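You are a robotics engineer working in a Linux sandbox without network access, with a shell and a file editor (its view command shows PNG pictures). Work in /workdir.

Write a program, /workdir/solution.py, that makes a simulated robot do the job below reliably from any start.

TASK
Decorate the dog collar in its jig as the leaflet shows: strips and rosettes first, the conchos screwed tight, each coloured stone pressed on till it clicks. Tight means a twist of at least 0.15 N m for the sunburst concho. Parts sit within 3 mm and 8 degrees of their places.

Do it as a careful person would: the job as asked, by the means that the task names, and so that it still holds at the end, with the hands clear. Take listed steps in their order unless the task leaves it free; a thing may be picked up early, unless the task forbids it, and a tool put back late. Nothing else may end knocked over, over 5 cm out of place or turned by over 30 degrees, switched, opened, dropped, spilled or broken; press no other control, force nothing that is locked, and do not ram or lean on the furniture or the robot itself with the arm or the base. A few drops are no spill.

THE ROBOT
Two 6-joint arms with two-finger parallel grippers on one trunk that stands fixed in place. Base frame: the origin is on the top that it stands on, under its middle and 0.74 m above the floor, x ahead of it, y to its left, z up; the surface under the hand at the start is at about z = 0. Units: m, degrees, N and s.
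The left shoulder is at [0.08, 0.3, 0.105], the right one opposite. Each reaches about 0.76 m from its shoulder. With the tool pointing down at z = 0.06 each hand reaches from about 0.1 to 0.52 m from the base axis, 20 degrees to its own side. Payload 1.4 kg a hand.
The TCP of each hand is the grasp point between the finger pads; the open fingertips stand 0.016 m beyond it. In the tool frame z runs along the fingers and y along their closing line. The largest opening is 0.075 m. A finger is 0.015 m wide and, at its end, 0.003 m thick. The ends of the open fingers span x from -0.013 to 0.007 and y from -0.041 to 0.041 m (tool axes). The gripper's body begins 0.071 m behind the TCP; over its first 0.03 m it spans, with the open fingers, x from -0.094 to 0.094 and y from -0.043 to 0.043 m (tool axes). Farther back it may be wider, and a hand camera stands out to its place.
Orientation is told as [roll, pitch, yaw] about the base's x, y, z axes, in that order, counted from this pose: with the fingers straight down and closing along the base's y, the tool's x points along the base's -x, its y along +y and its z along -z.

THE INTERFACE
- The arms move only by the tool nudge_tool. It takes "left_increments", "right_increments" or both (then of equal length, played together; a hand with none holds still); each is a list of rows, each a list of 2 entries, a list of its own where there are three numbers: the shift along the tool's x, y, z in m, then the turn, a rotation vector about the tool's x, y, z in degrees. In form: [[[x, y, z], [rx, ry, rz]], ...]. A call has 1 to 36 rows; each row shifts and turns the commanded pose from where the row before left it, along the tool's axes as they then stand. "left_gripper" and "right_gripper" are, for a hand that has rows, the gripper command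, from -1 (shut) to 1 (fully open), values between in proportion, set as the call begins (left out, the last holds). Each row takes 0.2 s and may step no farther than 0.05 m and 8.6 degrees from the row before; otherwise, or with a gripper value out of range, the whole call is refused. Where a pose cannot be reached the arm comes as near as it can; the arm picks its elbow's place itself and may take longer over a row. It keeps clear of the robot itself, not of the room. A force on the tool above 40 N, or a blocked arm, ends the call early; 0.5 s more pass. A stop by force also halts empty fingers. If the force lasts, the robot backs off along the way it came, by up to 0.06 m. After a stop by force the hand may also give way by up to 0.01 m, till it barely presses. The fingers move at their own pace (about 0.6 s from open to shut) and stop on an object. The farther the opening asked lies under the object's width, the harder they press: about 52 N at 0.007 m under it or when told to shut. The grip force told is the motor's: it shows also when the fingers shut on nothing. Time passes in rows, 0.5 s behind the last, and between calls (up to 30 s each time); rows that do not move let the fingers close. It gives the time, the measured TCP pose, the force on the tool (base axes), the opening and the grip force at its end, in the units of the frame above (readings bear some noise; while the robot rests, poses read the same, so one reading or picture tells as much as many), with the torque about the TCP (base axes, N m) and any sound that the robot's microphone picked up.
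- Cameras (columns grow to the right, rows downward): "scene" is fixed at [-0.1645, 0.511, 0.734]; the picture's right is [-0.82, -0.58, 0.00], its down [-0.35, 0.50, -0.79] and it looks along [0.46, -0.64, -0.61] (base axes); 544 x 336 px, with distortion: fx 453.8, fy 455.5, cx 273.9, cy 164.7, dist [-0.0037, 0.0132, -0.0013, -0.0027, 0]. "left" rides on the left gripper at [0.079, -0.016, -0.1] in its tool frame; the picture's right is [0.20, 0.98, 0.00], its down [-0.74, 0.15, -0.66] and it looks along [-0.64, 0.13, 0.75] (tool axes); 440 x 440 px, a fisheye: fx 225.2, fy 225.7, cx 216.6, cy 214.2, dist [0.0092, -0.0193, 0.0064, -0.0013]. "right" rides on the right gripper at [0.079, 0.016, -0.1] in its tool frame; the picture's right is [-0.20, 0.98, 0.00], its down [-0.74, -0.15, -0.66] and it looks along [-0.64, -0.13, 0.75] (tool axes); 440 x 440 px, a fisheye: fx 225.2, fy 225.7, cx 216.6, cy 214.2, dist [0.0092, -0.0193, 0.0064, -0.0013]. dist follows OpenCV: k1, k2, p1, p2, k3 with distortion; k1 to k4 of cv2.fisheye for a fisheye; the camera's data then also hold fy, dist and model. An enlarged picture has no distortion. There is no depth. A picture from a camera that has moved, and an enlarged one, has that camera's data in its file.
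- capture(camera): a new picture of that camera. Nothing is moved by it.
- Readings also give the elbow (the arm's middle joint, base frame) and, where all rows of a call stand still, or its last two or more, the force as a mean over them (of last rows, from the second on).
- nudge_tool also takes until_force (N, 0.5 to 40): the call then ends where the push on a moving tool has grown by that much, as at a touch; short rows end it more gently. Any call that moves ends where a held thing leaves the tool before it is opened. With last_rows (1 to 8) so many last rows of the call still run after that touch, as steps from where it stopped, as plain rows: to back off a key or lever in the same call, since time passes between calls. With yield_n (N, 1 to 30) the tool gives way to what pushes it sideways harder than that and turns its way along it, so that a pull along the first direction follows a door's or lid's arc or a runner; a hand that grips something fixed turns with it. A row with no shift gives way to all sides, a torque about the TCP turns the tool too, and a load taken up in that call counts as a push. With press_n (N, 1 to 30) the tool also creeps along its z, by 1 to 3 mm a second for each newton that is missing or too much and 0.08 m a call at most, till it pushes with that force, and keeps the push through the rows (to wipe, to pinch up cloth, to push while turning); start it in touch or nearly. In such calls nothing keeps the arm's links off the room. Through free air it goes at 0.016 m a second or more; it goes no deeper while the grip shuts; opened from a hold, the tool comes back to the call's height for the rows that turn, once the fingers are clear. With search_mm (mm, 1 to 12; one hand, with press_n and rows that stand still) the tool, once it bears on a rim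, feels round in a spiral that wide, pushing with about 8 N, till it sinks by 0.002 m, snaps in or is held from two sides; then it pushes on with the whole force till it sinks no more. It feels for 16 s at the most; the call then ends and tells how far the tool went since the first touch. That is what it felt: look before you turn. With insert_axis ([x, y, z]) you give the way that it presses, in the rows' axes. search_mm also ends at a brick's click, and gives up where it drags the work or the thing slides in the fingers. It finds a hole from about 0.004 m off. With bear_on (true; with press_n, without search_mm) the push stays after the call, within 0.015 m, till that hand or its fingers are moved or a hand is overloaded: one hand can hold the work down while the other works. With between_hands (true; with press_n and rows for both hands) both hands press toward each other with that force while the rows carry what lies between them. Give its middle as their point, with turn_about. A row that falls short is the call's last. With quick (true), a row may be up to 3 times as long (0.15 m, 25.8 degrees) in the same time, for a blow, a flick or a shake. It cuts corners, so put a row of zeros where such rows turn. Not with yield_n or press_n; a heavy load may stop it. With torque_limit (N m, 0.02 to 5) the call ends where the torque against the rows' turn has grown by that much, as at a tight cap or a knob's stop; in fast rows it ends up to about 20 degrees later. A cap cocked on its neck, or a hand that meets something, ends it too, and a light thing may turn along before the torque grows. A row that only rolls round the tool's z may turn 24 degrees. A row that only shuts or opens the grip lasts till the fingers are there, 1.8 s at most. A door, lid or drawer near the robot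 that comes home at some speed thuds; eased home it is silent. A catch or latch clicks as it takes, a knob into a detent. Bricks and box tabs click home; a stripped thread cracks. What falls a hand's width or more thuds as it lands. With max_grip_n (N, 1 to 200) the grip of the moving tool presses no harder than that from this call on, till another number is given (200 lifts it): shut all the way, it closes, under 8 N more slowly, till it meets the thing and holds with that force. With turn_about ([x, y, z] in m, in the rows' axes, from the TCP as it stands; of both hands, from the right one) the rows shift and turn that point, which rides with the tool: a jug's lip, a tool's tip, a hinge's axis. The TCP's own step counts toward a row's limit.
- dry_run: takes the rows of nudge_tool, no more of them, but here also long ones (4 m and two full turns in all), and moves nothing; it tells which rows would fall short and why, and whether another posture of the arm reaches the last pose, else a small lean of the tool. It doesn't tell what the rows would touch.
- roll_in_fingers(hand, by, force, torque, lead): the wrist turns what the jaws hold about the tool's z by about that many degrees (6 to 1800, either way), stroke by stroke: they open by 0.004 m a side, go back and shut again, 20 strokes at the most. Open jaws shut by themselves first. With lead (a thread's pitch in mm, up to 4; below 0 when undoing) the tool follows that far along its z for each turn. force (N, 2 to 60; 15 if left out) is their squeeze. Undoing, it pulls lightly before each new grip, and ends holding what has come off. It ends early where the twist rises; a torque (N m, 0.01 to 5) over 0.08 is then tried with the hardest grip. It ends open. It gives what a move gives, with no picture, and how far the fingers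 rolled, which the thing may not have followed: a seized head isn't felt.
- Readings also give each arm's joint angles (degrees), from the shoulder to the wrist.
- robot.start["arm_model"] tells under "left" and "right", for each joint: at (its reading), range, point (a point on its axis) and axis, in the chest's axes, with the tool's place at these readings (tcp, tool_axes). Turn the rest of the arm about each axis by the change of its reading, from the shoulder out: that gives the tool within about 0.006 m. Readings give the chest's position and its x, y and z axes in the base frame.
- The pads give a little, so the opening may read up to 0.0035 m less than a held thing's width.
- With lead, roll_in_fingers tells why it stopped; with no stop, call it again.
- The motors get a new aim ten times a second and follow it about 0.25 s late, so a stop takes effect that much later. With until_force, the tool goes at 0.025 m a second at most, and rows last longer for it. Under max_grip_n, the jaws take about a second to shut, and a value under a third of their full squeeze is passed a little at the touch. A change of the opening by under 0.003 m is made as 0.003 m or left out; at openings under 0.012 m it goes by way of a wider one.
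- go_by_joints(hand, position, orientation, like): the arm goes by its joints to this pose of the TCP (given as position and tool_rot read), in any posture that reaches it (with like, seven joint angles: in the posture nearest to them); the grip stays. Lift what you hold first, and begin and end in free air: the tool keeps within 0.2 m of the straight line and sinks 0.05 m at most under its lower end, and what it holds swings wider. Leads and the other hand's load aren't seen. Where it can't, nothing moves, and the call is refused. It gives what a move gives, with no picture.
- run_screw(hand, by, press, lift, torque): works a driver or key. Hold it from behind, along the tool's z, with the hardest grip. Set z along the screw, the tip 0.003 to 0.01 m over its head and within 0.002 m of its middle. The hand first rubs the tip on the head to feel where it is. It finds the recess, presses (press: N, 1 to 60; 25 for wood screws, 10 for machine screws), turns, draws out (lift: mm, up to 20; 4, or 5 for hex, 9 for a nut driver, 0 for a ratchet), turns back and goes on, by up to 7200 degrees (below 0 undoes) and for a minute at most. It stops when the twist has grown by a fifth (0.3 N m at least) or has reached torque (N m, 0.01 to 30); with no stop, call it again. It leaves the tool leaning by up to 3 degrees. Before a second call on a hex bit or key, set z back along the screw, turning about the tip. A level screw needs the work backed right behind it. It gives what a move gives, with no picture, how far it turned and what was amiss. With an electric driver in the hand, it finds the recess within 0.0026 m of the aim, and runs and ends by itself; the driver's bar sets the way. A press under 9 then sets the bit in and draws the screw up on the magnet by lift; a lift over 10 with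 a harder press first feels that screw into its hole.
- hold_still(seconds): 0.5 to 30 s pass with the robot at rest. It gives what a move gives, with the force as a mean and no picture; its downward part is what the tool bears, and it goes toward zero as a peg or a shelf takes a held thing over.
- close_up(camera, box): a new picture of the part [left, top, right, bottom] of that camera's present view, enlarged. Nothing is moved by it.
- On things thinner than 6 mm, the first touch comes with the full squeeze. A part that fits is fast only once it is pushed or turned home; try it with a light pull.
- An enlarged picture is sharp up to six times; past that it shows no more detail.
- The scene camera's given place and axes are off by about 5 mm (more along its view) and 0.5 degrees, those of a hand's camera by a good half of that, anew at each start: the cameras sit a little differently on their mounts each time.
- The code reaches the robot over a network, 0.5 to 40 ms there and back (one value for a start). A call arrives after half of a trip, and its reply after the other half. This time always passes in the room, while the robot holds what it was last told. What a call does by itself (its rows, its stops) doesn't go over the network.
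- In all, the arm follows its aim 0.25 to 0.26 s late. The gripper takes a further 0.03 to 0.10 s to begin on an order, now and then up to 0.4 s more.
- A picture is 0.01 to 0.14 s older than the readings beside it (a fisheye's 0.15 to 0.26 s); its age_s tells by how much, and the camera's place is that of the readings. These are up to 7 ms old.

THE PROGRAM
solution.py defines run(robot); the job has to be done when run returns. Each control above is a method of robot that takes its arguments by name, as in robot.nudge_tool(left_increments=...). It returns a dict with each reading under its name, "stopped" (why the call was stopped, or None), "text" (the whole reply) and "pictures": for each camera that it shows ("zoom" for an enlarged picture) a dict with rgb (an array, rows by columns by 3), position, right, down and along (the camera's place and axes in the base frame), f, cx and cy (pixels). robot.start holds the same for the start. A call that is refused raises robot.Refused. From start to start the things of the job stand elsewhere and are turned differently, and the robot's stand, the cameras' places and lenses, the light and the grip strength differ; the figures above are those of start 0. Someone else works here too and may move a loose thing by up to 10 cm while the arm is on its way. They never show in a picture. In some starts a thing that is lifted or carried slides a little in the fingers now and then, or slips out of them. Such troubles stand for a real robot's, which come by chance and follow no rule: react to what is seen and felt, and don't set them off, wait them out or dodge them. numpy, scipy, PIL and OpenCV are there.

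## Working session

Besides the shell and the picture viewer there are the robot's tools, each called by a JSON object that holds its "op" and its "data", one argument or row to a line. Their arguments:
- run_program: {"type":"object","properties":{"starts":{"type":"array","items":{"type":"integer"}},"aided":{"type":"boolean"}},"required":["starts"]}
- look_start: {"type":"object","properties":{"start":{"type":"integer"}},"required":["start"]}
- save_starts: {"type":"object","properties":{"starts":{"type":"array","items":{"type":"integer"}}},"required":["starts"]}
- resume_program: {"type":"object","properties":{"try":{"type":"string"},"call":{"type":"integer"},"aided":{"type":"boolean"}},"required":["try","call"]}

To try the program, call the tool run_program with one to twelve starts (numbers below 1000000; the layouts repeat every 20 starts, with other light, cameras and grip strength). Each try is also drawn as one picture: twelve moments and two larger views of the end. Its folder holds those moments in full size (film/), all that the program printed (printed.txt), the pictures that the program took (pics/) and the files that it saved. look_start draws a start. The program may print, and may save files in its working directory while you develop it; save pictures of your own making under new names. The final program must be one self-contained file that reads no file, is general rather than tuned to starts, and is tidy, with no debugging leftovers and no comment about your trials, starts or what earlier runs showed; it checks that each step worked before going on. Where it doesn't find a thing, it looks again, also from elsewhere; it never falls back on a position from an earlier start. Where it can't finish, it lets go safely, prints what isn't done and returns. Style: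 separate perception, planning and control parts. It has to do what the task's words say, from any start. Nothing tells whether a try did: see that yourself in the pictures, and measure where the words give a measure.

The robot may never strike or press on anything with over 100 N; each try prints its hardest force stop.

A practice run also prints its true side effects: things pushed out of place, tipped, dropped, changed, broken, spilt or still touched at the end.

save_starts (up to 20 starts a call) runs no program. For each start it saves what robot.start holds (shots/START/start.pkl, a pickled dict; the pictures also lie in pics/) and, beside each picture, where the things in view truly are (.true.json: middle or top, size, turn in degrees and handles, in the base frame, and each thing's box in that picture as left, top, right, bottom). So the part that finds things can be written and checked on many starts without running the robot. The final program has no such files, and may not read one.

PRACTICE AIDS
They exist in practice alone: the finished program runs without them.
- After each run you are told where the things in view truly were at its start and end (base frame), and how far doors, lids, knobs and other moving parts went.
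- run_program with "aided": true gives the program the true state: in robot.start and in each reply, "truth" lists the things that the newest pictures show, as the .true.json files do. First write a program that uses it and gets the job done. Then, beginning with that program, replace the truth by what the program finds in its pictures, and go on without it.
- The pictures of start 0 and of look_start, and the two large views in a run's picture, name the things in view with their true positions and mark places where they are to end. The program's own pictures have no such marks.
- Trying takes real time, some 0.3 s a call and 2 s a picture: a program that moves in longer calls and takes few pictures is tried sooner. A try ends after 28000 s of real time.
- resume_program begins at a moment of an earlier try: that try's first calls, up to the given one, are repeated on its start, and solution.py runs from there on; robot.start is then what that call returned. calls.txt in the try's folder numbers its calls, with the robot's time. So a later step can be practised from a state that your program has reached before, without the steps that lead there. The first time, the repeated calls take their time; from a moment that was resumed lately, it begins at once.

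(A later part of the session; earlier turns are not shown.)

```bash
cd /workdir && cat dev/trace.py dev/sub.py dev/common.py dev/p1.py; ls dev
```

```text
# ---- dev trace
import pickle as _pickle, time as _time, traceback as _tb
np.set_printoptions(suppress=True,linewidth=220,precision=1,floatmode='fixed')
_U=np.array([MM]*3+[DEG]*3); _LOG=open('verbose.txt','w'); _PK=open('looks.pkl','wb'); _S={'n':0,'t':0,'truth':None,'job':None}
_TIMES={}; _T0=_time.time(); Job.PASSES=7
def say(*a): _LOG.write(' '.join(map(str,(_S['n'],)+a))+'\n'); _LOG.flush()
class _Rec:
    def __init__(s,robot): s.robot=robot; s.Refused=robot.Refused; s.start=robot.start
    def __getattr__(s,n):
        def f(**k):
            t0=_time.time(); r=getattr(s.robot,n)(**k); _S['n']+=1; c=_TIMES.setdefault(n,[0,0,0]); c[0]+=1; c[1]+=_time.time()-t0; c[2]+=r.get('time',_S['t'])-_S['t']; _S['t']=r.get('time',_S['t'])
            if r.get('truth') is not None: _S['truth']=r['truth']
            if r.get('heard'): say('HEARD',r['heard'])
            if r.get('stopped'): say('STOPPED',r['stopped'],r['text'][:300])
            return r
        return f
def _wrap(owner,name,after):
    old=getattr(owner,name)
    def new(*a,**k):
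        t=_time.time(); r=old(*a,**k); _S['dt']=_time.time()-t; after(r,*a,**k); return r
    setattr(owner,name,new)
def _d(T): return '%s %s'%(T[:3,3]/MM,np.round(Rotation.from_matrix(T[:3,:3]@TOOL_DOWN).as_euler('ZYX',degrees=True)).astype(int))
def _p(p): return p and '%s %s %s t%.0f'%(p.shape.colour,p.shape.name,p.frame[:3,3]/MM,p.tilt/DEG)
def _save(tag,h,l):
    pics=[dict(p.__dict__,rgb=cv2.imencode('.jpg',p.rgb.astype(np.uint8),[1,96])[1]) for p in l.pictures]; sc=_S['job'].scene
    _pickle.dump(dict(n=_S['n'],tag=tag,h=h.name,q=h.joints,pics=pics,camera=l.camera,mount=h.model.mount,opening=h.opening,held=h.held and (h.held.shape.name,h.held.shape.colour,h.held.frame),truth=_S['truth'],collar=sc.collar_pose,filled=len(sc.filled)),_PK); _PK.flush()
_look=Hand.look
def _look2(h,*a):
    P=h.tool; l=_look(h,*a); say('  look',h.name[0],'FAIL' if not l.fit else '%s %.2f'%(difference(h.tool,P)/_U,l.fit.support)); _save('look',h,l); return l
Hand.look=_look2
_wrap(Hand,'enlarge',lambda l,h,*a:_save('enlarge',h,l))
def _state(tag): return lambda r,h,T,*a,**k: say(' ',tag,difference(h.tool,T)/_U,'F',np.array(h.reply[h.name+'_force']),'q',np.round((h.joints-h.aim)/DEG*100).astype(int).tolist(),np.round(h.bias/DEG*100).astype(int).tolist())
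for _n in('settle','glide'): _wrap(Hand,_n,_state(_n))
_wrap(Hand,'travel',lambda r,h,*T,**k: say('  travel',h.name[0],len(T),_d(T[-1]),'err',difference(h.tool,T[-1])[:3]/MM))
_wrap(Hand,'jump',lambda r,h,T: say('  JUMP',h.name[0],difference(h.tool,T)[:3]/MM))
_wrap(Hand,'shut',lambda r,h,f: say('  shut',f,h.opening,h.reply[h.name+'_gripper_force']))
_wrap(Planner,'grasp',lambda g,P,seat,*a: say('GRASP',seat.shape.name,seat.y,g and (g.hand.name,_p(g.part),_d(g.tool),round(g.opening,4),round(float(P.last_cost),1)),'%.1fs'%_S['dt']))
_wrap(Planner,'resting_place',lambda T,P,h,seat: say('REST',T is not None and _d(T),P.last_cost,'%.1fs'%_S['dt']))
_wrap(Scene,'discover',lambda p,s,l,kind,place,yaw: say('  discover',kind,place[:2]/MM,_p(p),'%.2f'%identify.fit.score))
_wrap(Scene,'refresh',lambda ok,s,l,p: say('  refresh',ok,_p(p)))
_wrap(Scene,'find_collar',lambda sup,s,l,y: say('  collar',twist_of(s.collar_pose,np.array([0,y,Collar.TOP]))/_U,'%.2f'%sup))
_wrap(Scene,'find_on',lambda p,s,l,seat: say('  on',seat.shape.name,p and twist_of(inverse(s.seated(seat).frame)@p.frame,np.zeros(3))/_U,'%.2f'%s.find_on_fit.support))
_wrap(Job,'check_held',lambda r,j,l: say('  held',*[x/_U if isinstance(x,np.ndarray) else round(x,2) if isinstance(x,float) else x for x in find_held.info],j.hand.held.frame[:3,3]/MM))
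_wrap(Job,'sight',lambda r,j,seat: say('  PART at',(r[1]-[0,seat.y,0])/MM,'tilt %.1f'%(j.hand.carried.tilt/DEG)))
_wrap(Job,'survey',lambda r,j: say('SURVEY',len(j.scene.loose),'mount %.2f'%fit_mount.fit.support))
_wrap(Job,'fasten',lambda r,j,seat: say('DONE',seat,'t=%.0f real=%.0f'%(_S['t'],_time.time()-_T0)))
_TW=[]
_wrap(Hand,'follow',lambda r,h,T: _TW.append(round(100*h.twist)))
def _stroke(r,j,seat,height,snug): say('  stroke h=%.1f'%(height/MM),_TW,j.hand.opening); _TW.clear()
_wrap(Job,'stroke',_stroke)
_init=Job.__init__
def _init2(j,robot): _S['job']=j; _init(j,robot)
Job.__init__=_init2
def print(*a,_p=print):
    say('PRINT',*a)
    if 'trying again' not in str(a[0]): _p(*[str(x)[:400] for x in a])
_Trouble=Trouble.__init__
def _tr(s,*a): _Trouble(s,*a); say('TROUBLE',*a)
Trouble.__init__=_tr
_run=run
def run(robot):
    t=_time.time()
    try: _run(_Rec(robot))
    except Exception: print('CRASH',_tb.format_exc()[-250:]); say(_tb.format_exc())
    say('TIMES',{k:np.round(v).astype(int).tolist() for k,v in _TIMES.items()},'cpu',round(_time.process_time()))
    print('calls',_S['n'],'sim',_S['t'],'real %.0f'%(_time.time()-t))
def sub(path,old,new,count=1):
    path='/workdir/src/'+{'a':'a_base','b':'b_shapes','c':'c_picture','d':'d_parts','e':'e_plan','f':'f_hand','g':'g_job'}[path]+'.py' if len(path)==1 else path
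    s=open(path).read(); assert old in s,(path,old[:70]); open(path,'w').write(s.replace(old,new,count))
def between(path,start,end,new):
    path='/workdir/src/'+{'a':'a_base','b':'b_shapes','c':'c_picture','d':'d_parts','e':'e_plan','f':'f_hand','g':'g_job'}[path]+'.py' if len(path)==1 else path
    s=open(path).read(); a=s.index(start); b=s.index(end,a) if end else len(s); open(path,'w').write(s[:a]+new+s[b:])
import sys,pickle,time,glob
exec(''.join(open(f).read() for f in sorted(glob.glob('/workdir/src/[a-z]_*.py'))))
from scipy.optimize import least_squares
np.set_printoptions(suppress=True,linewidth=200,precision=2)
U=np.array([MM]*3+[DEG]*3)
def mkpic(d):
    p=Picture.__new__(Picture); p.__dict__.update(d); p.rgb=np.asarray(p.rgb,np.float32); return p
def mklook(k):
    return Look([mkpic(d) for d in k['look']['pictures']],k['look']['camera'],[(s,inverse(k['mount'])) for s in Gripper.fingers(k['opening'])+[Gripper.BODY]])
def notes(pattern,name='look'):
    out=[]
    for d in sorted(glob.glob('/workdir/runs/'+pattern)):
        try: log=pickle.load(open(d+'/log.pkl','rb'))
        except FileNotFoundError: continue
        for n,k,r in log:
            if n=='note' and k==name: r['dir']=d.split('/')[-1]; out.append(r)
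    return out
def show(look,i,edges=None,crop=None,size=None,gamma=0.8,label=None):
    p=look.pictures[i]; im=(255*(np.clip(p.rgb[:,:,::-1],0,255)/255)**gamma).astype(np.uint8); o=np.zeros(2)
    if crop is not None:
        c=p.project(look.local(crop[0])); r=crop[1]*p.focal[0]/np.linalg.norm(crop[0]-look.eye); o=np.round(c-r); n=int(2*r)
        im=cv2.warpAffine(im,np.array([[1,0,-o[0]],[0,1,-o[1]]]),(n,n))
    s=(size or im.shape[1])/im.shape[1]; im=cv2.resize(im,None,fx=s,fy=s,interpolation=cv2.INTER_CUBIC if s>1 else cv2.INTER_AREA)
    if size: im=cv2.resize(im,(size,size))
    if edges is not None:
        e=edges[~look.hidden(edges.points)]
        for u in p.project(look.local(e.points)):
            u=(u-o+.5)*s-.5
            if abs(u).max()<3000: cv2.circle(im,tuple(np.round(u*8).astype(int)),6,(0,255,0),-1,cv2.LINE_AA,3)
    if label: cv2.putText(im,label,(2,12),0,0.4,(0,255,255),1)
    return im
def sheet(ims,cols,name='/workdir/pics/m1.png'):
    ims=list(ims); ims+=[np.zeros_like(ims[0])]*(-len(ims)%cols)
    cv2.imwrite(name,np.vstack([np.hstack(ims[i:i+cols]) for i in range(0,len(ims),cols)]))
def measure_idx(look,edges,reach,pivot):
    """dev version: returns index, pulls, offsets, steepness"""
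    idx=np.arange(len(edges)); keep=~look.hidden(edges.points,0.7*MM); out=[]
    for picture in sorted(look.pictures,key=lambda p:-p.focal[0]):
        shown=keep&picture.shows(picture.project(look.local(edges.points))); keep&=~shown
        if not shown.any(): continue
        r=Look([picture],look.camera).measure(edges[shown],reach,pivot); out.append(np.c_[r,idx[shown]])
    return np.vstack(out) if out else np.zeros((0,10))
def bundle(items,make,v0,sd,reaches,names=None):
    """items: dict(look, frame, cov, pivot); make(v,item)->shape with edges(eye); frames get refined"""
    v=np.array(v0,float); sd=np.array(sd,float)
    for it in items: it['tw']=np.zeros(6)
    for reach in reaches:
        H=np.diag(sd**-2.); g=-(v-v0)/sd**2; keep=[]; allr=[]; cache={}
        def shapes(it):
            key=it.get('key')
            if key not in cache: cache[key]=[make(v,it)]+[make(v+1e-3*np.eye(len(v))[j],it) for j in range(len(v))]
            return cache[key]
        for it in items:
            l=it['look']; F=motion(it['tw'],it['pivot'])@it['frame']; eye=apply(inverse(F),l.eye); S=shapes(it); e=S[0].edges(eye); ew=e.moved(F)
            r=measure_idx(l,ew,reach*MM,it['pivot']); it['n']=len(r); r=r[r[:,7]>2.5]; i=r[:,9].astype(int); D=[]
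            for s in S[1:]:
                e2=s.edges(eye); D.append((((e2.points-e.points)@F[:3,:3].T)[i]*r[:,:3]).sum(1)/1e-3 if len(e2)==len(e) else np.zeros(len(i)))
            A=r[:,:6]; B=np.clip(np.array(D).T,-40,40); y=r[:,6]; nz=np.maximum(0.5,r[:,8]/4); Pi=np.linalg.inv(it['cov']); st=np.zeros(6)
            for soft in (3,2,1,1):
                w=np.minimum(1,r[:,7]/6)/nz**2/(1+((y-A@st)/(soft*nz))**2); Haa=A.T@(A*w[:,None])+Pi; ga=A.T@(w*y)-Pi@it['tw']; st=np.linalg.solve(Haa,ga)
            Hab=A.T@(B*w[:,None]); X=np.linalg.solve(Haa,Hab); H+=B.T@(B*w[:,None])-Hab.T@X; g+=B.T@(w*y)-Hab.T@st; keep.append((st,X)); allr.append(y-A@st)
            it['support']=(abs(y-A@st)<0.8).sum()/max(it['n'],1); it['res']=(i,y-A@st,e)
        dv=np.linalg.solve(H,g); v+=dv
        for it,(st,X) in zip(items,keep): it['tw']=it['tw']+st-X@dv
    for it in items: it['fitted']=motion(it['tw'],it['pivot'])@it['frame']
    print('median res',np.median(abs(np.concatenate(allr))).round(3),'support',np.array([it['support'] for it in items]))
    print(' '.join('%s=%.2f(%.2f)'%t for t in zip(names or range(len(v)),v,np.sqrt(np.diag(np.linalg.inv(H))))))
    make(v,items[0]); return v
def stream(run):
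    out=[]
    with open(glob.glob('/workdir/runs/%s/looks.pkl'%run)[0],'rb') as f:
        while True:
            try: out.append(pickle.load(f))
            except Exception: break
    return out
def SH(name,colour): return {'strip':Strip,'concho':Concho,'rosette':Rosette,'stone':Stone}[name](colour)
def pics_of(k): return [mkpic(dict(d,rgb=cv2.imdecode(d['rgb'],1))) for d in k['pics']]
def blockers_of(k): return [(s,inverse(k['mount'])) for s in Gripper.fingers(k['opening'])+[Gripper.BODY]]
def look_of(k,held=True):
    b=blockers_of(k)
    if held and k['held']: b.append((SH(*k['held'][:2]).solid,inverse(k['mount'])@k['held'][2]))
    return Look(pics_of(k),k['camera'],b)
def hand_look(k): return Look(pics_of(k),k['mount'],blockers_of(k))
def show2(look,i,edges,pivot,crop,size,reach=0.2*MM,label=None):
    """edges that match in green, the others in red"""
    p=look.pictures[i]; im=show(look,i,None,crop,size,0.6,label)
    c=p.project(look.local(crop[0])); r=crop[1]*p.focal[0]/np.linalg.norm(crop[0]-look.eye); o=np.round(c-r); s=size/int(2*r)
    m=measure_idx(look,edges,reach,pivot)
    for row in m:
        u=(p.project(look.local(edges.points[int(row[9])]))-o+.5)*s-.5; ok=abs(row[6])<0.9 and row[7]>3
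        if abs(u).max()<3000: cv2.circle(im,tuple(np.round(u*8).astype(int)),9,(0,255,0) if ok else (0,0,255),-1,cv2.LINE_AA,3)
    return im
ORG={0:(.19,-.10),1:(.24,.05),2:(.24,-.05),3:(.19,-.15),4:(.24,-.05),5:(.19,-.20),6:(.24,.05),7:(.19,0),8:(.19,-.10),9:(.24,-.15),10:(.19,-.10),11:(.19,0),12:(.24,0),13:(.19,0),14:(.24,-.05),15:(.24,.05),16:(.24,-.15),17:(.24,.05),18:(.24,0),19:(.24,-.15)}
def origin(run): return np.r_[ORG[int(run.split('start')[-1])%20],0]
def runs(p): return [d.split('/')[-1] for d in sorted(glob.glob('/workdir/runs/'+p))]
exec(open('/workdir/dev/common.py').read())
L=pickle.load(open('/workdir/dev/layouts.pkl','rb')); SH={'stone':Stone,'concho':Concho,'rosette':Rosette,'strip':Strip}
class R: pass
def setup(n):
    org,parts=L[n]; r=R(); r.start=pickle.load(open(f'/workdir/shots/{n}/start.pkl','rb'))
    hands=[Hand(r,h,pose(org)) for h in HANDS]; S=Scene(0); S.loose=[Part(SH[a](b),F) for a,b,F in parts]; P=Planner(S,hands)
    for h in hands: h.joints=h.model.joints_for(P.reachable(h,P.parking(h)))
    return P,S,hands
def desc(T): 
    e=Rotation.from_matrix(T[:3,:3]@TOOL_DOWN).as_euler('ZYX',degrees=True); return '%d/%d/%d'%tuple(np.round(e))
if __name__=='__main__':
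  for n in map(int,sys.argv[1:]):
    P,S,hands=setup(n); line=[]; T0=time.time(); relays=0
    for seat in leaflet_steps():
        for k in range(5):
            t=time.time(); g=P.grasp(seat); t=time.time()-t
            if not g: line.append(f'NO {seat}'); break
            h=g.hand; c=P.last_cost; S.loose.remove(g.part); h.held=between_pads(Part(g.part.shape,g.grip)); park=h.joints
            rt=P.route(h,shifted(g.tool,0.025*UP)); h.joints=h.model.joints_for(shifted(g.tool,0.01*UP))
            y=P.seating(h,seat) if g.part.shape.colour==seat.shape.colour or g.part.tilt<1.7 else None
            s=f'{seat.shape.name[:3]}{seat.y*1000:+.0f} {h.name[0]} ({g.part.middle[0]*1000:.0f},{g.part.middle[1]*1000:.0f},t{g.part.tilt/DEG:.0f}) {desc(g.tool)} c{c:.1f} t{t:.1f}'
            if y is not None:
                T=P.holding(h.held.frame,seat,y,seat.entry+0.015); r2=P.route(h,T)
                sw=P.sweep(h,P.usual_grip(seat.shape),seat) if seat.shape.name=='concho' else None
                if c>4 or not rt or not r2 or (sw and sw[0]-sw[1]<2.8) or t>3: line.append(s+f' ->{desc(T)} r{rt and len(rt)},{r2 and len(r2)}'+(f' sw{(sw[0]-sw[1])/DEG:.0f}' if sw else ''))
                S.filled.append(seat); h.held=None; h.joints=park; break
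            t=time.time(); T=P.resting_place(h,seat); t=time.time()-t; relays+=1
            if T is None: line.append(s+' NOPLACE'); break
            p=Part(h.held.shape,T@h.held.frame)
            if not(c<14.5 and g.part.tilt<0.2 and P.last_cost<3 and t<3): line.append(s+f' down ({p.middle[0]*1000:.0f},{p.middle[1]*1000:.0f},t{p.tilt/DEG:.0f}) {desc(T)} c{P.last_cost:.1f} t{t:.1f}')
            low=p.solid.corners[:,2].min(); ax=p.frame[:3,2]
            goal=UP if p.tilt<55*DEG else unit(ax*[1,1,0]) if p.tilt<103*DEG else -UP
            p=Part(p.shape,motion(np.r_[0,0,0,rotation_vector(turn_onto(ax,goal))],p.middle)@p.frame); p.frame[2,3]+=low-p.solid.corners[:,2].min()
            S.loose.append(p); h.held=None; h.joints=park
    print(n,L[n][0][:2],f'relays {relays} {time.time()-T0:.0f}s',*line,sep='\n   ' if 0 else ' | ')
an1.py
ba.py
ba2.pkl
ba2.py
ba3.pkl
ba3.py
ba4.pkl
ba4.py
ba5.pkl
ba5.py
ba6.pkl
ba6.py
ba7.py
c1.py
common.py
d1.py
d2.py
d3.py
d4.py
d5.py
d6.py
d7.py
e1.py
e2.py
e3.py
e4.py
e5.py
e6.py
e7.py
e8.py
e9.py
ed1.py
ed2.py
ed3.py
fing.py
fing2.py
fing3.py
h1.py
h2.py
h3.py
h4.py
h5.py
h6.py
h7.py
h8.py
h9.py
harness.py
id1.py
k1.py
kin.py
layouts.pkl
lib0.py
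lib1.py
n10.pkl
o1.py
o2.py
o3.py
o4.py
old
ortho0.py
p0.py
p1.py
plot.py
smoke.py
stiff.py
strips.pkl
sub.py
t1.py
t10.py
t11.py
t12.py
t13.py
t14.py
t2.py
t3.py
t4.py
t5.py
t6.py
t7.py
t8.py
t9.py
trace.py
u1.py
u2.py
u3.py
u4.py
v1.py
v2.py
z1.py
z2.py
z3.py
z4.py
```

```bash
cd /workdir && cat src/a_base.py | sed -n 1,223p; cat dev/v1.py dev/h1.py
```

```text
"""Decorates the dog collar in its jig: strips, rosettes, conchos, stones.

The file has five parts: geometry, the shapes of the things, perception, planning and
control. All poses are 4 x 4 matrices in the bench frame, whose origin lies on the table
under the collar's middle post, with y along the collar toward the buckle and z up.
"""
from contextlib import suppress
from copy import copy
from dataclasses import dataclass, field
from functools import lru_cache, partial
from itertools import combinations, product

import cv2
import numpy as np
from scipy.ndimage import distance_transform_edt, gaussian_filter1d
from scipy.spatial import ConvexHull
from scipy.spatial.transform import Rotation

# ======================================================================================
# Geometry
# ======================================================================================

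MM = 0.001
DEG = np.pi / 180
UP = np.array([0.0, 0.0, 1.0])
TOOL_DOWN = np.diag([-1.0, 1.0, -1.0])
HANDS = ("right", "left")


def unit(vectors):
    vectors = np.asarray(vectors, float)
    return vectors / np.maximum(np.linalg.norm(vectors, axis=-1, keepdims=True), 1e-12)


def rotation(vector):
    return cv2.Rodrigues(np.asarray(vector, float))[0]


def rotation_vector(matrix):
    return Rotation.from_matrix(matrix).as_rotvec()


def pose(position=(0, 0, 0), axes=np.eye(3)):
    result = np.eye(4)
    result[:3, :3], result[:3, 3] = axes, position
    return result


def squared(axes):
    """The rotation whose columns are nearest to these rounded axes."""
    left, _, right = np.linalg.svd(np.array(axes, float).T)
    return left @ right


def inverse(frame):
    return np.linalg.inv(frame)


def apply(frame, points):
    return np.asarray(points) @ frame[:3, :3].T + frame[:3, 3]


def shifted(frame, shift):
    return pose(shift) @ frame


def motion(twist, pivot):
    """The rigid motion that turns by twist[3:] about the pivot and shifts by twist[:3]."""
    turn = rotation(twist[3:])
    return pose(pivot + twist[:3] - turn @ pivot, turn)


def twist_of(frame, pivot):
    return np.r_[apply(frame, pivot) - pivot, rotation_vector(frame[:3, :3])]


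def difference(goal, frame):
    return twist_of(goal @ inverse(frame), frame[:3, 3])


def angle_between(a, b):
    return float(np.arccos(np.clip(unit(a) @ unit(b), -1, 1)))


def turn_onto(a, b):
    """The smallest rotation that brings direction a to direction b."""
    axis = np.cross(a, b)
    if np.linalg.norm(axis) < 1e-9:
        axis = np.cross(a, [0.6, 0.8, 0.01])
    return rotation(unit(axis) * angle_between(a, b))


def yaw_of(frame):
    return float(np.arctan2(frame[1, 0], frame[0, 0]))


def wrapped(angle, period=2 * np.pi):
    return (angle + period / 2) % period - period / 2


def circle(radius, height, count, phase=0.0):
    angles = phase + np.arange(count) * 2 * np.pi / count
    return np.c_[radius * np.cos(angles), radius * np.sin(angles), np.full(count, height)]


def level_grid(xs, ys, spacing, height):
    x, y = np.meshgrid(np.arange(*xs, spacing), np.arange(*ys, spacing), indexing="ij")
    return np.stack([x, y, np.full(x.shape, height)], -1)


def spread(shift, turn):
    """A diagonal covariance of a twist from its standard deviations."""
    return np.diag(np.r_[np.broadcast_to(shift, 3), np.broadcast_to(turn, 3)] ** 2)


class Chain:
    """The forward and inverse kinematics of one arm, as its readings tell them."""

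    JOINTS = [0, 1, 3, 4, 5, 6]

    def __init__(self, start, hand):
        model = start["arm_model"][hand]
        chest = np.array([0.0, 0.0, start["chest position"][2]])
        self.rest = np.array(model["at"])[self.JOINTS] * DEG
        self.limits = np.array(model["range"])[self.JOINTS] * DEG
        self.points = np.array(model["point"])[self.JOINTS] + chest
        self.axes = unit(np.array(model["axis"])[self.JOINTS])
        self.tool = pose(model["tcp"] + chest, squared(model["tool_axes"]))

    def solve(self, joints):
        """The tool's pose, and the axis and a point on the axis of each joint."""
        turn, shift = np.eye(3), np.zeros(3)
        axes, points = np.empty((6, 3)), np.empty((6, 3))
        for i, angle in enumerate(joints - self.rest):
            axes[i], points[i] = turn @ self.axes[i], turn @ self.points[i] + shift
            turn = turn @ rotation(self.axes[i] * angle)
            shift = points[i] - turn @ self.points[i]
        return pose(shift, turn) @ self.tool, axes, points

    def forward(self, joints):
        return self.solve(joints)[0]

    def jacobian(self, joints):
        tool, axes, points = self.solve(joints)
        return np.vstack([np.cross(axes, tool[:3, 3] - points).T, axes.T])

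    def guess(self, goal):
        """An elbow-up posture that faces the goal."""
        reach = goal[:2, 3] - self.points[0, :2]
        heading = np.arctan2(reach[1], reach[0])
        roll = wrapped(yaw_of(goal @ pose(axes=TOOL_DOWN)) - heading)
        signs = np.sign(self.axes[:, 2])
        return np.array([heading * signs[0], 0.5, 1.6, 1.0, np.pi / 2, roll * signs[5]])

    def backward(self, goal, joints=None):
        """The joint angles that reach the goal, or None; the limits are not checked."""
        joints = np.array(self.guess(goal) if joints is None else joints)
        for _ in range(25):
            tool, axes, points = self.solve(joints)
            error = np.r_[goal[:3, 3] - tool[:3, 3],
                          cv2.Rodrigues(goal[:3, :3] @ tool[:3, :3].T)[0].ravel()]
            if np.abs(error).max() < 2e-5:
                return joints
            jacobian = np.vstack([np.cross(axes, tool[:3, 3] - points).T, axes.T])
            step = np.linalg.solve(jacobian.T @ jacobian + 1e-6 * np.eye(6), jacobian.T @ error)
            joints += step * min(1.0, 0.5 / np.abs(step).max())
        return None

    def margin(self, joints):
        """How far the posture keeps from the nearest joint limit."""
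        return min((joints - self.limits[:, 0]).min(), (self.limits[:, 1] - joints).min())

    def ramp(self, start, end, stride=0.03, turn=6 * DEG):
        """Postures from one to another, with the tool's place on a straight line."""
        first, last = self.forward(start), self.forward(end)
        shift = last[:3, 3] - first[:3, 3]
        count = int(max(np.linalg.norm(shift) / stride, np.abs(end - start).max() / turn,
                        np.linalg.norm(difference(last, first)[3:]) / turn)) + 1
        postures = []
        for share in np.arange(1, count + 1) / count:
            between = start + share * (end - start)
            frame = self.forward(between)
            frame[:3, 3] = first[:3, 3] + share * shift
            straight = self.backward(frame, between)
            fits = straight is not None and self.margin(straight) > 0
            postures.append(straight if fits else between)
        return postures


class Hull:
    """A convex solid."""

    def __init__(self, corners):
        self.corners = np.asarray(corners, float)
        planes = np.unique(ConvexHull(self.corners).equations.round(7), axis=0)
        self.normals, self.offsets = planes[:, :3], planes[:, 3]

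    @staticmethod
    def box(xs, ys, top, bottom=-0.02):
        return Hull([[x, y, z] for x in xs for y in ys for z in (bottom, top)])

    @property
    def top(self):
        return self.corners[:, 2].max()

    def moved(self, frame):
        hull = copy(self)
        hull.corners, hull.normals = apply(frame, self.corners), self.normals @ frame[:3, :3].T
        hull.offsets = self.offsets - hull.normals @ frame[:3, 3]
        return hull

    def distance(self, points):
        """At most the distance of each point from the solid; below zero inside it."""
        return (points @ self.normals.T + self.offsets).max(axis=1)

    def hides(self, eye, points, margin=0.0):
        """Whether the solid, grown by the margin, lies between the eye and each point."""
        height = self.normals @ eye + self.offsets - margin
        rate = (points - eye) @ self.normals.T
        crossing = -height / np.where(np.abs(rate) < 1e-12, 1e-12, rate)
        enters = np.where(rate < 0, crossing, 0).max(axis=1)
        leaves = np.where(rate >= 0, crossing, 1).min(axis=1)
        return np.maximum(enters, 0) < np.minimum(leaves, 1)
from common import *
# usage: v1.py RUN n1 n2 ... : the enlarged (or wide, with a 'w' suffix) pictures
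A=stream(sys.argv[1]); ims=[]
for a in sys.argv[2:]:
    w=a.endswith('w'); n=int(a.rstrip('w')); k=min(A,key=lambda k:abs(k['n']-n)); l=look_of(k)
    ims.append(show(l,0 if w else -1,size=400,gamma=0.6,label='%d'%k['n']))
sheet(ims,min(3,len(ims)))
from common import *
# usage: h1.py RUN n ... : held part overlays
A=stream(sys.argv[1]); ims=[]
for a in sys.argv[2:]:
    k=min(A,key=lambda k:abs(k['n']-int(a))); l=hand_look(k); sh=SH(*k['held'][:2]); p=Part(sh,k['held'][2])
    e=sh.edges(apply(inverse(p.frame),l.eye)).moved(p.frame)
    ims.append(show2(l,-1,e,p.middle,(p.middle,sh.SPAN+8*MM),400,0.5*MM,'%d'%k['n']))
    tool=k['camera']@inverse(k['mount']); o=origin(sys.argv[1])
    print(k['n'],apply(tool,p.middle)/MM,[ (t['name'],(np.array(t['centre'])-o)/MM,t.get('tilt')) for t in k['truth'] if np.linalg.norm(np.array(t['centre'])-o-apply(tool,p.middle))<0.012])
sheet(ims,min(3,len(ims)))
```

```bash
cd /workdir && awk '$1>=190 && $1<=240' runs/023_start65/verbose.txt | cut -c1-190
```

```text
191   look r [ 0.4 -1.8  0.8 -0.0 -0.0 -0.0] 0.89
191   refresh True teal rosette [ 85.9 194.1  16.0] t0
191 GRASP rosette -0.054 ('right', 'teal rosette [ 85.9 194.1  16.0] t0', '[ 85.8 194.1  31.5] [-30   0   0]', 0.0465, 0.8) 0.4s
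192   settle [ 0.2  0.0 -0.5  0.1  0.0 -0.2] F [0.7 1.1 0.6] q [-3, 8, 17, -14, -3, 24] [-1, -7, -11, 6, -1, -16]
194   look r [-1.2  0.7 -0.5 -0.0  0.1  0.2] 0.87
194   refresh True teal rosette [ 85.9 193.9  16.0] t0
196   glide [ 0.1  0.0  0.0 -0.0 -0.0  0.1] F [-0.2 -0.6  0.5] q [2, 13, 1, 1, 5, 10] [-1, -7, -11, 6, -1, -16]
198   shut 15 0.0352 14.1
200   travel r 3 [  0.4 -54.8  51.2] [-30   0   0] err [ 0.3 -0.2  2.3]
202   look r [-0.3  0.3 -0.4  0.3 -0.1  0.1] 0.85
202   held firm 1.0 [ 0.5 -0.0  0.6  0.0  0.4 -0.1] [ 0.7 -0.0 14.9]
202   collar [ 0.4 -1.4 -1.2  0.1 -0.4  0.1] 0.75
202   PART at [-0.2  1.0 39.5] tilt 0.0
203   settle [ 0.4 -0.2  0.1 -0.3 -0.1  0.2] F [ 0.5 -0.2 -0.4] q [22, 7, 5, -10, 30, 18] [-10, -7, -9, 8, -13, -17]
205   look r [ 0.4 -0.8  0.1  0.2  0.0 -0.1] 0.88
205   held firm 1.0 [-0.0 -0.0  0.1  0.3 -0.0  0.1] [ 0.6 -0.1 15.0]
205   collar [ 0.4 -1.8 -1.1  0.1 -0.3  0.1] 0.75
205   PART at [ 0.9 -0.7 25.2] tilt 0.5
207   glide [ 1.6  1.2  6.7  0.5 -0.4  0.2] F [-0.2 -0.5  7.1] q [3, -54, -114, 128, -33, -10] [-10, -7, -9, 8, -13, -17]
209   look r [-0.1 -0.4  0.2  0.1  0.1  0.0] 0.87
209   held firm 1.0 [-0.0 -0.0 -0.1  0.3 -0.3 -0.0] [ 0.6 -0.1 14.9]
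209   collar [ 0.4 -2.2 -1.3  0.1 -0.4  0.1] 0.74
209   PART at [ 1.6  1.3 21.7] tilt 0.8
211   glide [-0.6  0.3  0.2  0.2  0.1  0.3] F [ 0.6  0.1 -0.1] q [8, 5, 8, 4, -7, -15] [-10, -7, -9, 8, -13, -17]
212   settle [-0.2  0.5  0.5  0.3  0.0  0.3] F [ 0.5 -0.4  0.4] q [6, 4, 2, 1, -15, -17] [-8, -6, -6, 4, -1, -4]
214   look r [ 0.1 -0.5 -0.3 -0.1 -0.0  0.1] 0.87
214   held firm 1.0 [-0.0  0.0 -0.0  0.1  0.0 -0.0] [ 0.6 -0.1 14.8]
214   collar [ 0.4 -2.5 -1.2  0.2 -0.3  0.2] 0.77
214   PART at [-0.1  0.4 25.5] tilt 0.4
216   glide [ 2.4  1.4  6.9  0.6 -0.7  0.2] F [-1.0  0.1  7.1] q [-1, -66, -119, 119, -50, -25] [-8, -6, -6, 4, -1, -4]
218   look r [-0.1 -0.1  0.1  0.1  0.1 -0.1] 0.89
218   held firm 1.0 [-0.0  0.0 -0.3  0.4  0.1 -0.0] [ 0.6 -0.1 14.6]
218   collar [ 0.3 -2.8 -1.0  0.2 -0.3  0.2] 0.72
218   PART at [ 2.7  1.7 21.7] tilt 0.9
220   glide [-1.0 -0.7 -0.3 -0.1  0.3  0.1] F [0.9 1.1 0.2] q [-5, 12, 12, 12, 6, -20] [-8, -6, -6, 4, -1, -4]
221   settle [-0.5 -0.0 -0.3 -0.0  0.2  0.1] F [-0.4 -0.6 -0.6] q [9, 18, 8, 0, -1, -5] [-9, -11, -7, 2, 0, 0]
223   look r [ 0.1 -0.7  0.2 -0.1 -0.1 -0.1] 0.90
223   held firm 1.0 [-0.0 -0.0  0.0  0.4  0.1 -0.1] [ 0.5 -0.1 14.6]
223   collar [ 0.3 -3.1 -1.1  0.1 -0.3  0.1] 0.78
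223   PART at [-0.5 -0.5 25.2] tilt 0.2
225   glide [ 2.1  0.7  6.6  0.5 -0.5  0.0] F [0.4 1.2 7.1] q [-15, -52, -116, 127, -39, -23] [-9, -11, -7, 2, 0, 0]
227   look r [-0.5 -0.2  0.0 -0.0  0.0  0.3] 0.91
227   held firm 1.0 [-0.0  0.0 -0.4  0.8 -1.4 -0.2] [ 0.4 -0.2 14.2]
227   collar [ 0.3 -3.7 -1.2  0.2 -0.3  0.1] 0.77
227   PART at [ 1.0  1.6 21.6] tilt 1.7
229   glide [ 0.6  0.1  0.2  0.1 -0.3 -0.0] F [-1.5  0.1  0.7] q [4, -7, 11, -17, -4, -4] [-9, -11, -7, 2, 0, 0]
230   settle [ 0.1 -0.4  0.1  0.0  0.1 -0.1] F [-0.6 -0.7 -0.6] q [-8, 17, 3, 2, -3, -9] [-2, -13, -5, 1, 1, 4]
232   look r [ 0.6 -0.7 -0.3  0.0 -0.1 -0.1] 0.90
232   held firm 1.0 [-0.0 -0.0 -0.0  0.4  0.1 -0.0] [ 0.4 -0.2 14.2]
232   collar [ 0.3 -4.1 -1.2  0.2 -0.3  0.2] 0.77
232   PART at [ 0.7 -0.7 25.1] tilt 0.1
234   glide [ 2.4  1.5  6.1  0.6 -0.6 -0.1] F [-0.7 -0.9  5.4] q [-9, -48, -104, 106, -56, -2] [-2, -13, -5, 1, 1, 4]
236   look r [-0.2 -0.6  0.3  0.1  0.0 -0.1] 0.89
236   held firm 1.0 [-0.1  0.0 -0.5  1.2  2.9 -0.3] [ 0.4 -0.2 13.7]
236   collar [ 0.2 -4.4 -1.1  0.2 -0.2  0.2] 0.75
236   PART at [ 3.2  0.9 21.4] tilt 2.6
238   glide [ 0.1 -0.5  0.1  0.0  0.0 -0.2] F [0.8 0.6 0.1] q [-17, 10, 4, 4, -1, -3] [-2, -13, -5, 1, 1, 4]
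239   settle [ 0.4  0.0  0.4  0.0 -0.3  0.1] F [ 0.1 -0.5  0.3] q [6, -15, 8, -6, 0, -14] [-4, -2, -6, 3, 0, 8]
```

```bash
cd /workdir/dev && python3 h1.py 023_start65 205 209 214 218 223 227
```

```text
205 [  1.17 -56.47  25.69] [('leather rosette', array([  0., -55.,  27.]), 0)]
209 [  1.95 -54.89  21.86] [('leather rosette', array([  1., -53.,  23.]), 1)]
214 [  0.23 -56.15  25.73] [('leather rosette', array([ -1., -54.,  27.]), 0)]
218 [  2.85 -55.11  21.97] [('leather rosette', array([  2., -52.,  23.]), 1)]
223 [ -0.24 -57.51  25.63] [('leather rosette', array([ -2., -54.,  27.]), 0)]
227 [  1.22 -56.04  21.59] [('leather rosette', array([  0., -52.,  23.]), 1)]
```

View /workdir/pics/m1.png

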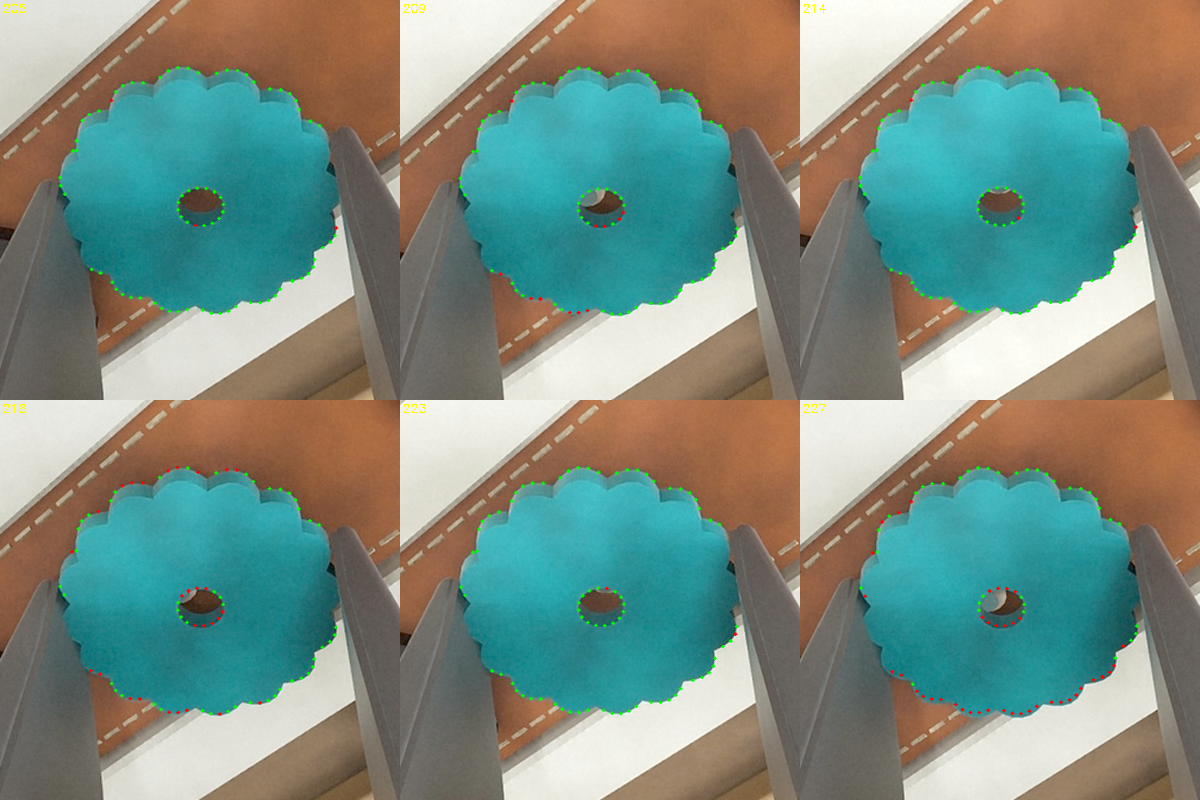

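```bash
cd /workdir && grep -n -E "GRASP strip|TROUBLE|shut 15|DONE" runs/023_start49/verbose.txt | head -24 | cut -c1-200; echo; awk '$1>=630 && $1<=675' runs/023_start65/verbose.txt | grep -v "  look" | cut -c1-170
```

```text
41:51 GRASP strip 0.128 ('right', 'black strip [ 147.1 -129.9   13.8] t7', '[ 147.2 -128.2   29.5] [88  6  0]', 0.0357, 1.7) 0.1s
46:56 GRASP strip 0.128 ('right', 'black strip [ 146.2 -129.8   13.9] t6', '[ 146.3 -128.1   29.6] [88  6  0]', 0.0357, 1.0) 0.1s
52:65   shut 15 0.0259 9.6
71:81 DONE the black strip +128 mm from the middle t=116 real=181
72:81 GRASP strip -0.128 ('right', 'black strip [144.4 142.5  15.7] t9', '[144.8 134.8  32.9] [93  0  0]', 0.0357, 3.9) 0.1s
76:85 GRASP strip -0.128 ('right', 'black strip [144.3 141.7  15.7] t9', '[144.7 134.0  32.9] [93  0  0]', 0.0357, 3.6) 0.1s
81:93   shut 15 0.0283 15.1
82:93 TROUBLE the fingers missed the strip
86:98 GRASP strip -0.128 ('right', 'black strip [144.2 141.7  15.8] t9', '[144.6 134.0  32.9] [93  0  0]', 0.0357, 7.6) 0.1s
90:102 GRASP strip -0.128 ('right', 'black strip [144.2 141.7  15.8] t9', '[144.6 134.0  32.9] [93  0  0]', 0.0357, 7.6) 0.1s
95:110   shut 15 0.0283 15.8
96:110 TROUBLE the fingers missed the strip
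100:115 GRASP strip -0.128 ('right', 'black strip [144.2 141.7  15.8] t9', '[144.6 134.1  32.9] [93  0  0]', 0.0357, 11.6) 0.1s
104:119 GRASP strip -0.128 ('right', 'black strip [144.2 141.6  15.8] t9', '[144.6 134.0  33.0] [93  0  0]', 0.0357, 11.6) 0.3s
109:127   shut 15 0.0283 16.6
110:127 TROUBLE the fingers missed the strip
114:132 GRASP strip -0.128 ('right', 'black strip [144.2 141.7  15.8] t9', '[144.6 134.0  33.0] [93  0  0]', 0.0357, 15.6) 0.2s
118:136 GRASP strip -0.128 ('right', 'black strip [144.2 141.6  15.8] t9', '[144.6 134.0  33.0] [93  0  0]', 0.0357, 15.6) 0.2s
123:144   shut 15 0.0283 15.9
124:144 TROUBLE the fingers missed the strip
128:149 GRASP strip -0.128 ('right', 'black strip [144.2 141.7  15.8] t9', '[142.5 121.8  31.3] [ 93  20 -14]', 0.0357, 17.1) 0.1s
132:153 GRASP strip -0.128 ('right', 'black strip [144.3 142.7  15.3] t8', '[143.8 150.8  30.0] [93  0  0]', 0.0357, 19.5) 0.2s
136:157 GRASP strip -0.128 ('right', 'black strip [144.2 141.5  15.8] t9', '[142.5 121.7  31.1] [ 93  20 -14]', 0.0357, 17.1) 0.2s
140:161 GRASP strip -0.128 ('right', 'black strip [144.3 142.7  15.4] t8', '[142.5 122.8  30.7] [ 93  20 -14]', 0.0357, 16.8) 0.4s

630   discover concho [  58.5 -273.1] None 0.24
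630   refresh False silver concho [  58.5 -273.1    0.0] t0
631   discover concho [  55.4 -284.6] silver concho [  58.3 -284.0    0.0] t0 0.84
632   discover stone [  24.2 -290.1] silver concho [  21.5 -293.2   13.3] t81 0.43
633   discover stone [ -24.0 -290.0] None 0.29
634   discover stone [  -2.9 -290.1] None 0.38
635   discover stone [  0.8 -50.8] None 0.25
636   discover stone [ -9.2 -45.5] None 0.27
636 GRASP concho -0.054 ('right', 'silver concho [  58.3 -284.0    0.0] t0', '[  58.4 -284.0   19.0] [-30   0   0]', 0.037, 1.0) 0.5s
637   travel r 3 [  58.4 -284.0   44.0] [-30   0   0] err [ 1.7 -0.2  4.2]
640   refresh True silver concho [  58.3 -283.8    0.0] t0
641   discover stone [ -24.0 -291.0] None 0.33
642   discover stone [  -8.0 -291.0] None 0.40
642 GRASP concho -0.054 ('right', 'silver concho [  58.3 -283.8    0.0] t0', '[  58.2 -283.7   19.0] [-30   0   0]', 0.037, 0.6) 0.5s
643   settle [-0.3  0.1 -0.5  0.2 -0.1  0.1] F [-0.8 -0.4 -1.8] q [-8, 11, 18, -4, -15, -13] [0, -10, -12, -1, 0, -3]
645   refresh True silver concho [  58.3 -282.1    0.0] t0
647   glide [-0.2 -0.1  6.2 -0.1 -0.2  0.0] F [-0.4 -0.5  3.4] q [-5, -67, -54, 124, -9, -6] [0, -10, -12, -1, 0, -3]
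648   glide [ 0.0  0.0  8.1 -0.1 -0.3  0.1] F [-0.1  0.7  4.6] q [0, -92, -73, 158, -11, -11] [0, -10, -12, -1, 0, -3]
650   glide [ 0.3  0.1  1.3  0.0 -0.3  0.1] F [ 0.6  0.8 -0.7] q [-2, -16, 6, 13, -19, -13] [0, -10, -12, -1, 0, -3]
650 TROUBLE the fingers didn't get down beside the concho
650 PRINT the silver concho -54 mm from the middle: the fingers didn't get down beside the concho; trying again
654   JUMP r [-1.4  1.1 -4.2]
656   discover stone [ -24.0 -290.0] None 0.34
657   discover stone [  -8.0 -290.0] None 0.39
657 GRASP concho -0.054 ('right', 'silver concho [  58.3 -282.1    0.0] t0', '[  58.2 -282.1   19.0] [0 0 0]', 0.037, 2.2) 1.4s
658   travel r 3 [  58.2 -282.1   44.0] [0 0 0] err [ 0.5 -0.8  4.0]
661   refresh True silver concho [  58.4 -284.1    0.0] t0
662   discover stone [ 152.8 -293.4] None 0.21
663   discover stone [ -24.0 -291.0] silver concho [ -20.9 -294.3   14.7] t102 0.43
663 GRASP concho -0.054 ('right', 'silver concho [  58.4 -284.1    0.0] t0', '[  58.3 -284.1   19.0] [0 0 0]', 0.037, 2.1) 0.4s
665   settle [ 0.2  0.6 -0.2  0.1  0.1  0.4] F [ 0.1  0.0 -1.0] q [5, 11, 8, 9, -7, -26] [4, -8, -8, -5, 6, 12]
667   refresh True silver concho [  58.4 -287.2    0.0] t0
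669   glide [ 0.0 -0.1  6.0 -0.1 -0.1 -0.1] F [0.1 0.1 5.4] q [-1, -56, -67, 130, 2, 0] [4, -8, -8, -5, 6, 12]
670   glide [-0.1 -0.1  8.0 -0.3 -0.3 -0.2] F [0.7 0.0 4.8] q [0, -101, -68, 148, 7, 10] [4, -8, -8, -5, 6, 12]
672   glide [ 0.1 -0.5  1.2 -0.1  0.0  0.0] F [-0.4 -0.7 -0.2] q [-3, 1, -13, 27, 9, -12] [4, -8, -8, -5, 6, 12]
672 TROUBLE the fingers didn't get down beside the concho
672 PRINT the silver concho -54 mm from the middle: the fingers didn't get down beside the concho; trying again
```

```bash
cd /workdir && awk '$1>=140 && $1<=180' runs/023_start66/verbose.txt | grep -v "  look" | cut -c1-170; echo; awk '$1>=296 && $1<=322' runs/023_start66/verbose.txt | cut -c1-170;  echo; awk '$1>=300 && $1<=318' runs/023_start49/verbose.txt | cut -c1-170
```

```text
142   discover rosette [  85.2 -215.0] red rosette [  85.1 -214.6   16.0] t0 0.78
142   refresh True red rosette [  85.1 -214.6   16.0] t0
142 GRASP rosette 0.0 ('left', 'red rosette [  85.1 -214.6   16.0] t0', '[  84.3 -213.7   29.6] [45  0 -6]', 0.0465, 6.5) 1.9s
145   JUMP l [-1.1  1.4 -8.4]
145   settle [-1.1  1.4 -8.4  0.7  0.4  0.0] F [ 2.6 -3.6  1.4] q [4, 3, 180, -99, 7, 7] [1, -22, -38, 13, 3, 1]
147   refresh True red rosette [  85.2 -214.7   16.0] t0
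149   glide [-0.4  0.4 -1.6  0.0 -0.0 -0.1] F [ 2.4 -3.0  0.3] q [1, -18, 149, -86, 0, -7] [1, -22, -38, 13, 3, 1]
150   glide [-0.2 -0.4  6.3 -0.3 -0.2 -0.1] F [-0.5  1.3 -1.0] q [3, -10, -41, 56, -2, -5] [1, -22, -38, 13, 3, 1]
152   glide [ 1.3 -0.5  3.4 -0.1 -0.3  0.0] F [-4.2  6.4 -1.2] q [-4, 62, -119, 75, 16, -4] [1, -22, -38, 13, 3, 1]
152 TROUBLE the fingers didn't get down beside the rosette
152 PRINT the red rosette +0 mm from the middle: the fingers didn't get down beside the rosette; trying again
156   JUMP l [ 0.5  1.2 -9.1]
157 GRASP rosette 0.0 ('left', 'red rosette [  85.2 -214.7   16.0] t0', '[  84.3 -213.8   29.6] [45  0 -6]', 0.0465, 10.3) 3.2s
158   travel l 1 [  84.3 -213.8   54.6] [45  1 -9] err [ 0.0  2.6 -9.3]
161   discover rosette [  85.2 -214.7] red rosette [  85.2 -215.0   16.0] t0 0.79
161   refresh True red rosette [  85.2 -215.0   16.0] t0
161 GRASP rosette 0.0 ('left', 'red rosette [  85.2 -215.0   16.0] t0', '[  85.2 -213.8   29.6] [180   0   6]', 0.0465, 10.3) 2.8s
163   travel l 3 [  85.2 -213.8   54.6] [180   0   6] err [0.7 0.7 5.4]
166   refresh True red rosette [  84.2 -216.0   16.0] t0
166 GRASP rosette 0.0 ('left', 'red rosette [  84.2 -216.0   16.0] t0', '[  84.2 -214.8   29.6] [180   0   6]', 0.0465, 9.9) 3.7s
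168   JUMP l [-0.0 -0.2  2.3]
170   JUMP l [-0.7  1.0 -3.5]
170   settle [-0.7  1.0 -3.5  0.4  0.5  0.0] F [-2.0  4.8 -1.4] q [-7, 42, -10, 27, -28, -4] [-3, -36, -15, -6, 3, 5]
172   refresh True red rosette [  84.4 -216.3   16.0] t0
174   glide [ 0.8  0.1  1.7 -0.2 -0.1  0.2] F [ 0.1  0.0 -0.1] q [-3, 6, 36, -14, 1, 10] [-3, -36, -15, -6, 3, 5]
175   glide [ 0.2 -0.9  2.4 -0.5 -0.1  0.0] F [ 1.2 -1.6  0.4] q [2, -19, 70, -49, -13, -4] [-3, -36, -15, -6, 3, 5]
177   shut 15 0.0 3.3
177 TROUBLE the fingers missed the rosette
177 PRINT the red rosette +0 mm from the middle: the fingers missed the rosette; trying again

296   look r [-0.5 -1.3 -0.1  0.1 -0.2 -0.0] 0.86
296   collar [ 0.5 -0.9  1.0 -0.2 -0.6  0.1] 0.36
296   on concho [-0.1 -1.3  2.4  0.5  0.0 -0.7] 0.68
297   settle [-0.2 -0.2 -0.8 -0.1  0.2  0.1] F [ 0.6 -0.4 -1.2] q [-3, 29, 18, -1, -19, -12] [0, -24, -18, 3, 9, 6]
299   shut 25 0.0263 25.8
302   stroke h=19.5 [-2, 5, 6] 0.0263
306   look r [-0.1 -0.5  0.2 -0.1 -0.2  0.1] 0.89
306   collar [ 0.7 -1.0  0.9 -0.2 -0.1 -0.0] 0.37
306   on concho None 0.34
306 TROUBLE the concho isn't seen on its post
310   look r [-0.4  1.0 -0.2  0.2  0.0  0.0] 0.88
310   collar [ 0.3 -1.9  0.5 -0.1 -0.5 -0.0] 0.53
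310   on concho [ 0.1 -0.0  2.3  0.3 -0.2 15.1] 0.86
310 TROUBLE the silver concho +54 mm from the middle doesn't sit yet
310 PRINT the silver concho +54 mm from the middle: the silver concho +54 mm from the middle doesn't sit yet; trying again
314   JUMP r [-0.2 -0.2 -2.6]
315   look r [-0.1 -0.6  1.1  0.1  0.0 -0.1] 0.88
315 GRASP concho 0.054 ('right', 'silver concho [ 0.4 52.1 19.8] t1', '[ 0.3 52.1 38.8] [-45   0   0]', 0.037, 2.7) 0.7s
317   travel r 4 [ 0.3 52.1 63.8] [-45   0   0] err [ 0.5 -1.4 -5.0]
320   look r [ 3.8 -1.2 -1.4 -0.6  0.5 -0.0] 0.95
320   refresh True silver concho [ 1.4 52.1 18.0] t0
320 GRASP concho 0.054 ('right', 'silver concho [ 1.4 52.1 18.0] t0', '[ 1.4 52.2 37.0] [-45   0   0]', 0.037, 1.9) 0.6s
322   settle [-0.6 -0.5 -0.5 -0.0  0.1  0.0] F [ 0.9 -0.8 -0.7] q [0, 10, 30, -3, -11, -3] [1, -16, -15, -3, 7, 2]

300   settle [ 1.0  0.7  0.9  0.0 -0.2 -0.0] F [-0.2 -0.1  1.0] q [2, 7, 0, 9, 12, 4] [-1, -3, -15, -6, -1, -2]
302   shut 25 0.0262 24.9
305   stroke h=20.0 [0, 3, 6] 0.0262
310   look r [ 0.1 -0.2 -0.1  0.1 -0.1  0.0] 0.78
310   collar [ 0.3 -3.9  0.2 -0.3 -0.0  0.0] 0.35
310   on concho None 0.22
310 TROUBLE the concho isn't seen on its post
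314   look r [ 0.3  1.2 -0.2  0.0 -0.0 -0.1] 0.85
314   collar [ 0.3 -4.6  0.2 -0.0 -0.6  0.1] 0.62
314   on concho [ -0.0  -0.1   2.2   0.2   0.3 -13.7] 0.77
314 TROUBLE the silver concho +54 mm from the middle doesn't sit yet
314 PRINT the silver concho +54 mm from the middle: the silver concho +54 mm from the middle doesn't sit yet; trying again
318   JUMP r [-0.4 -0.2 -3.4]
```

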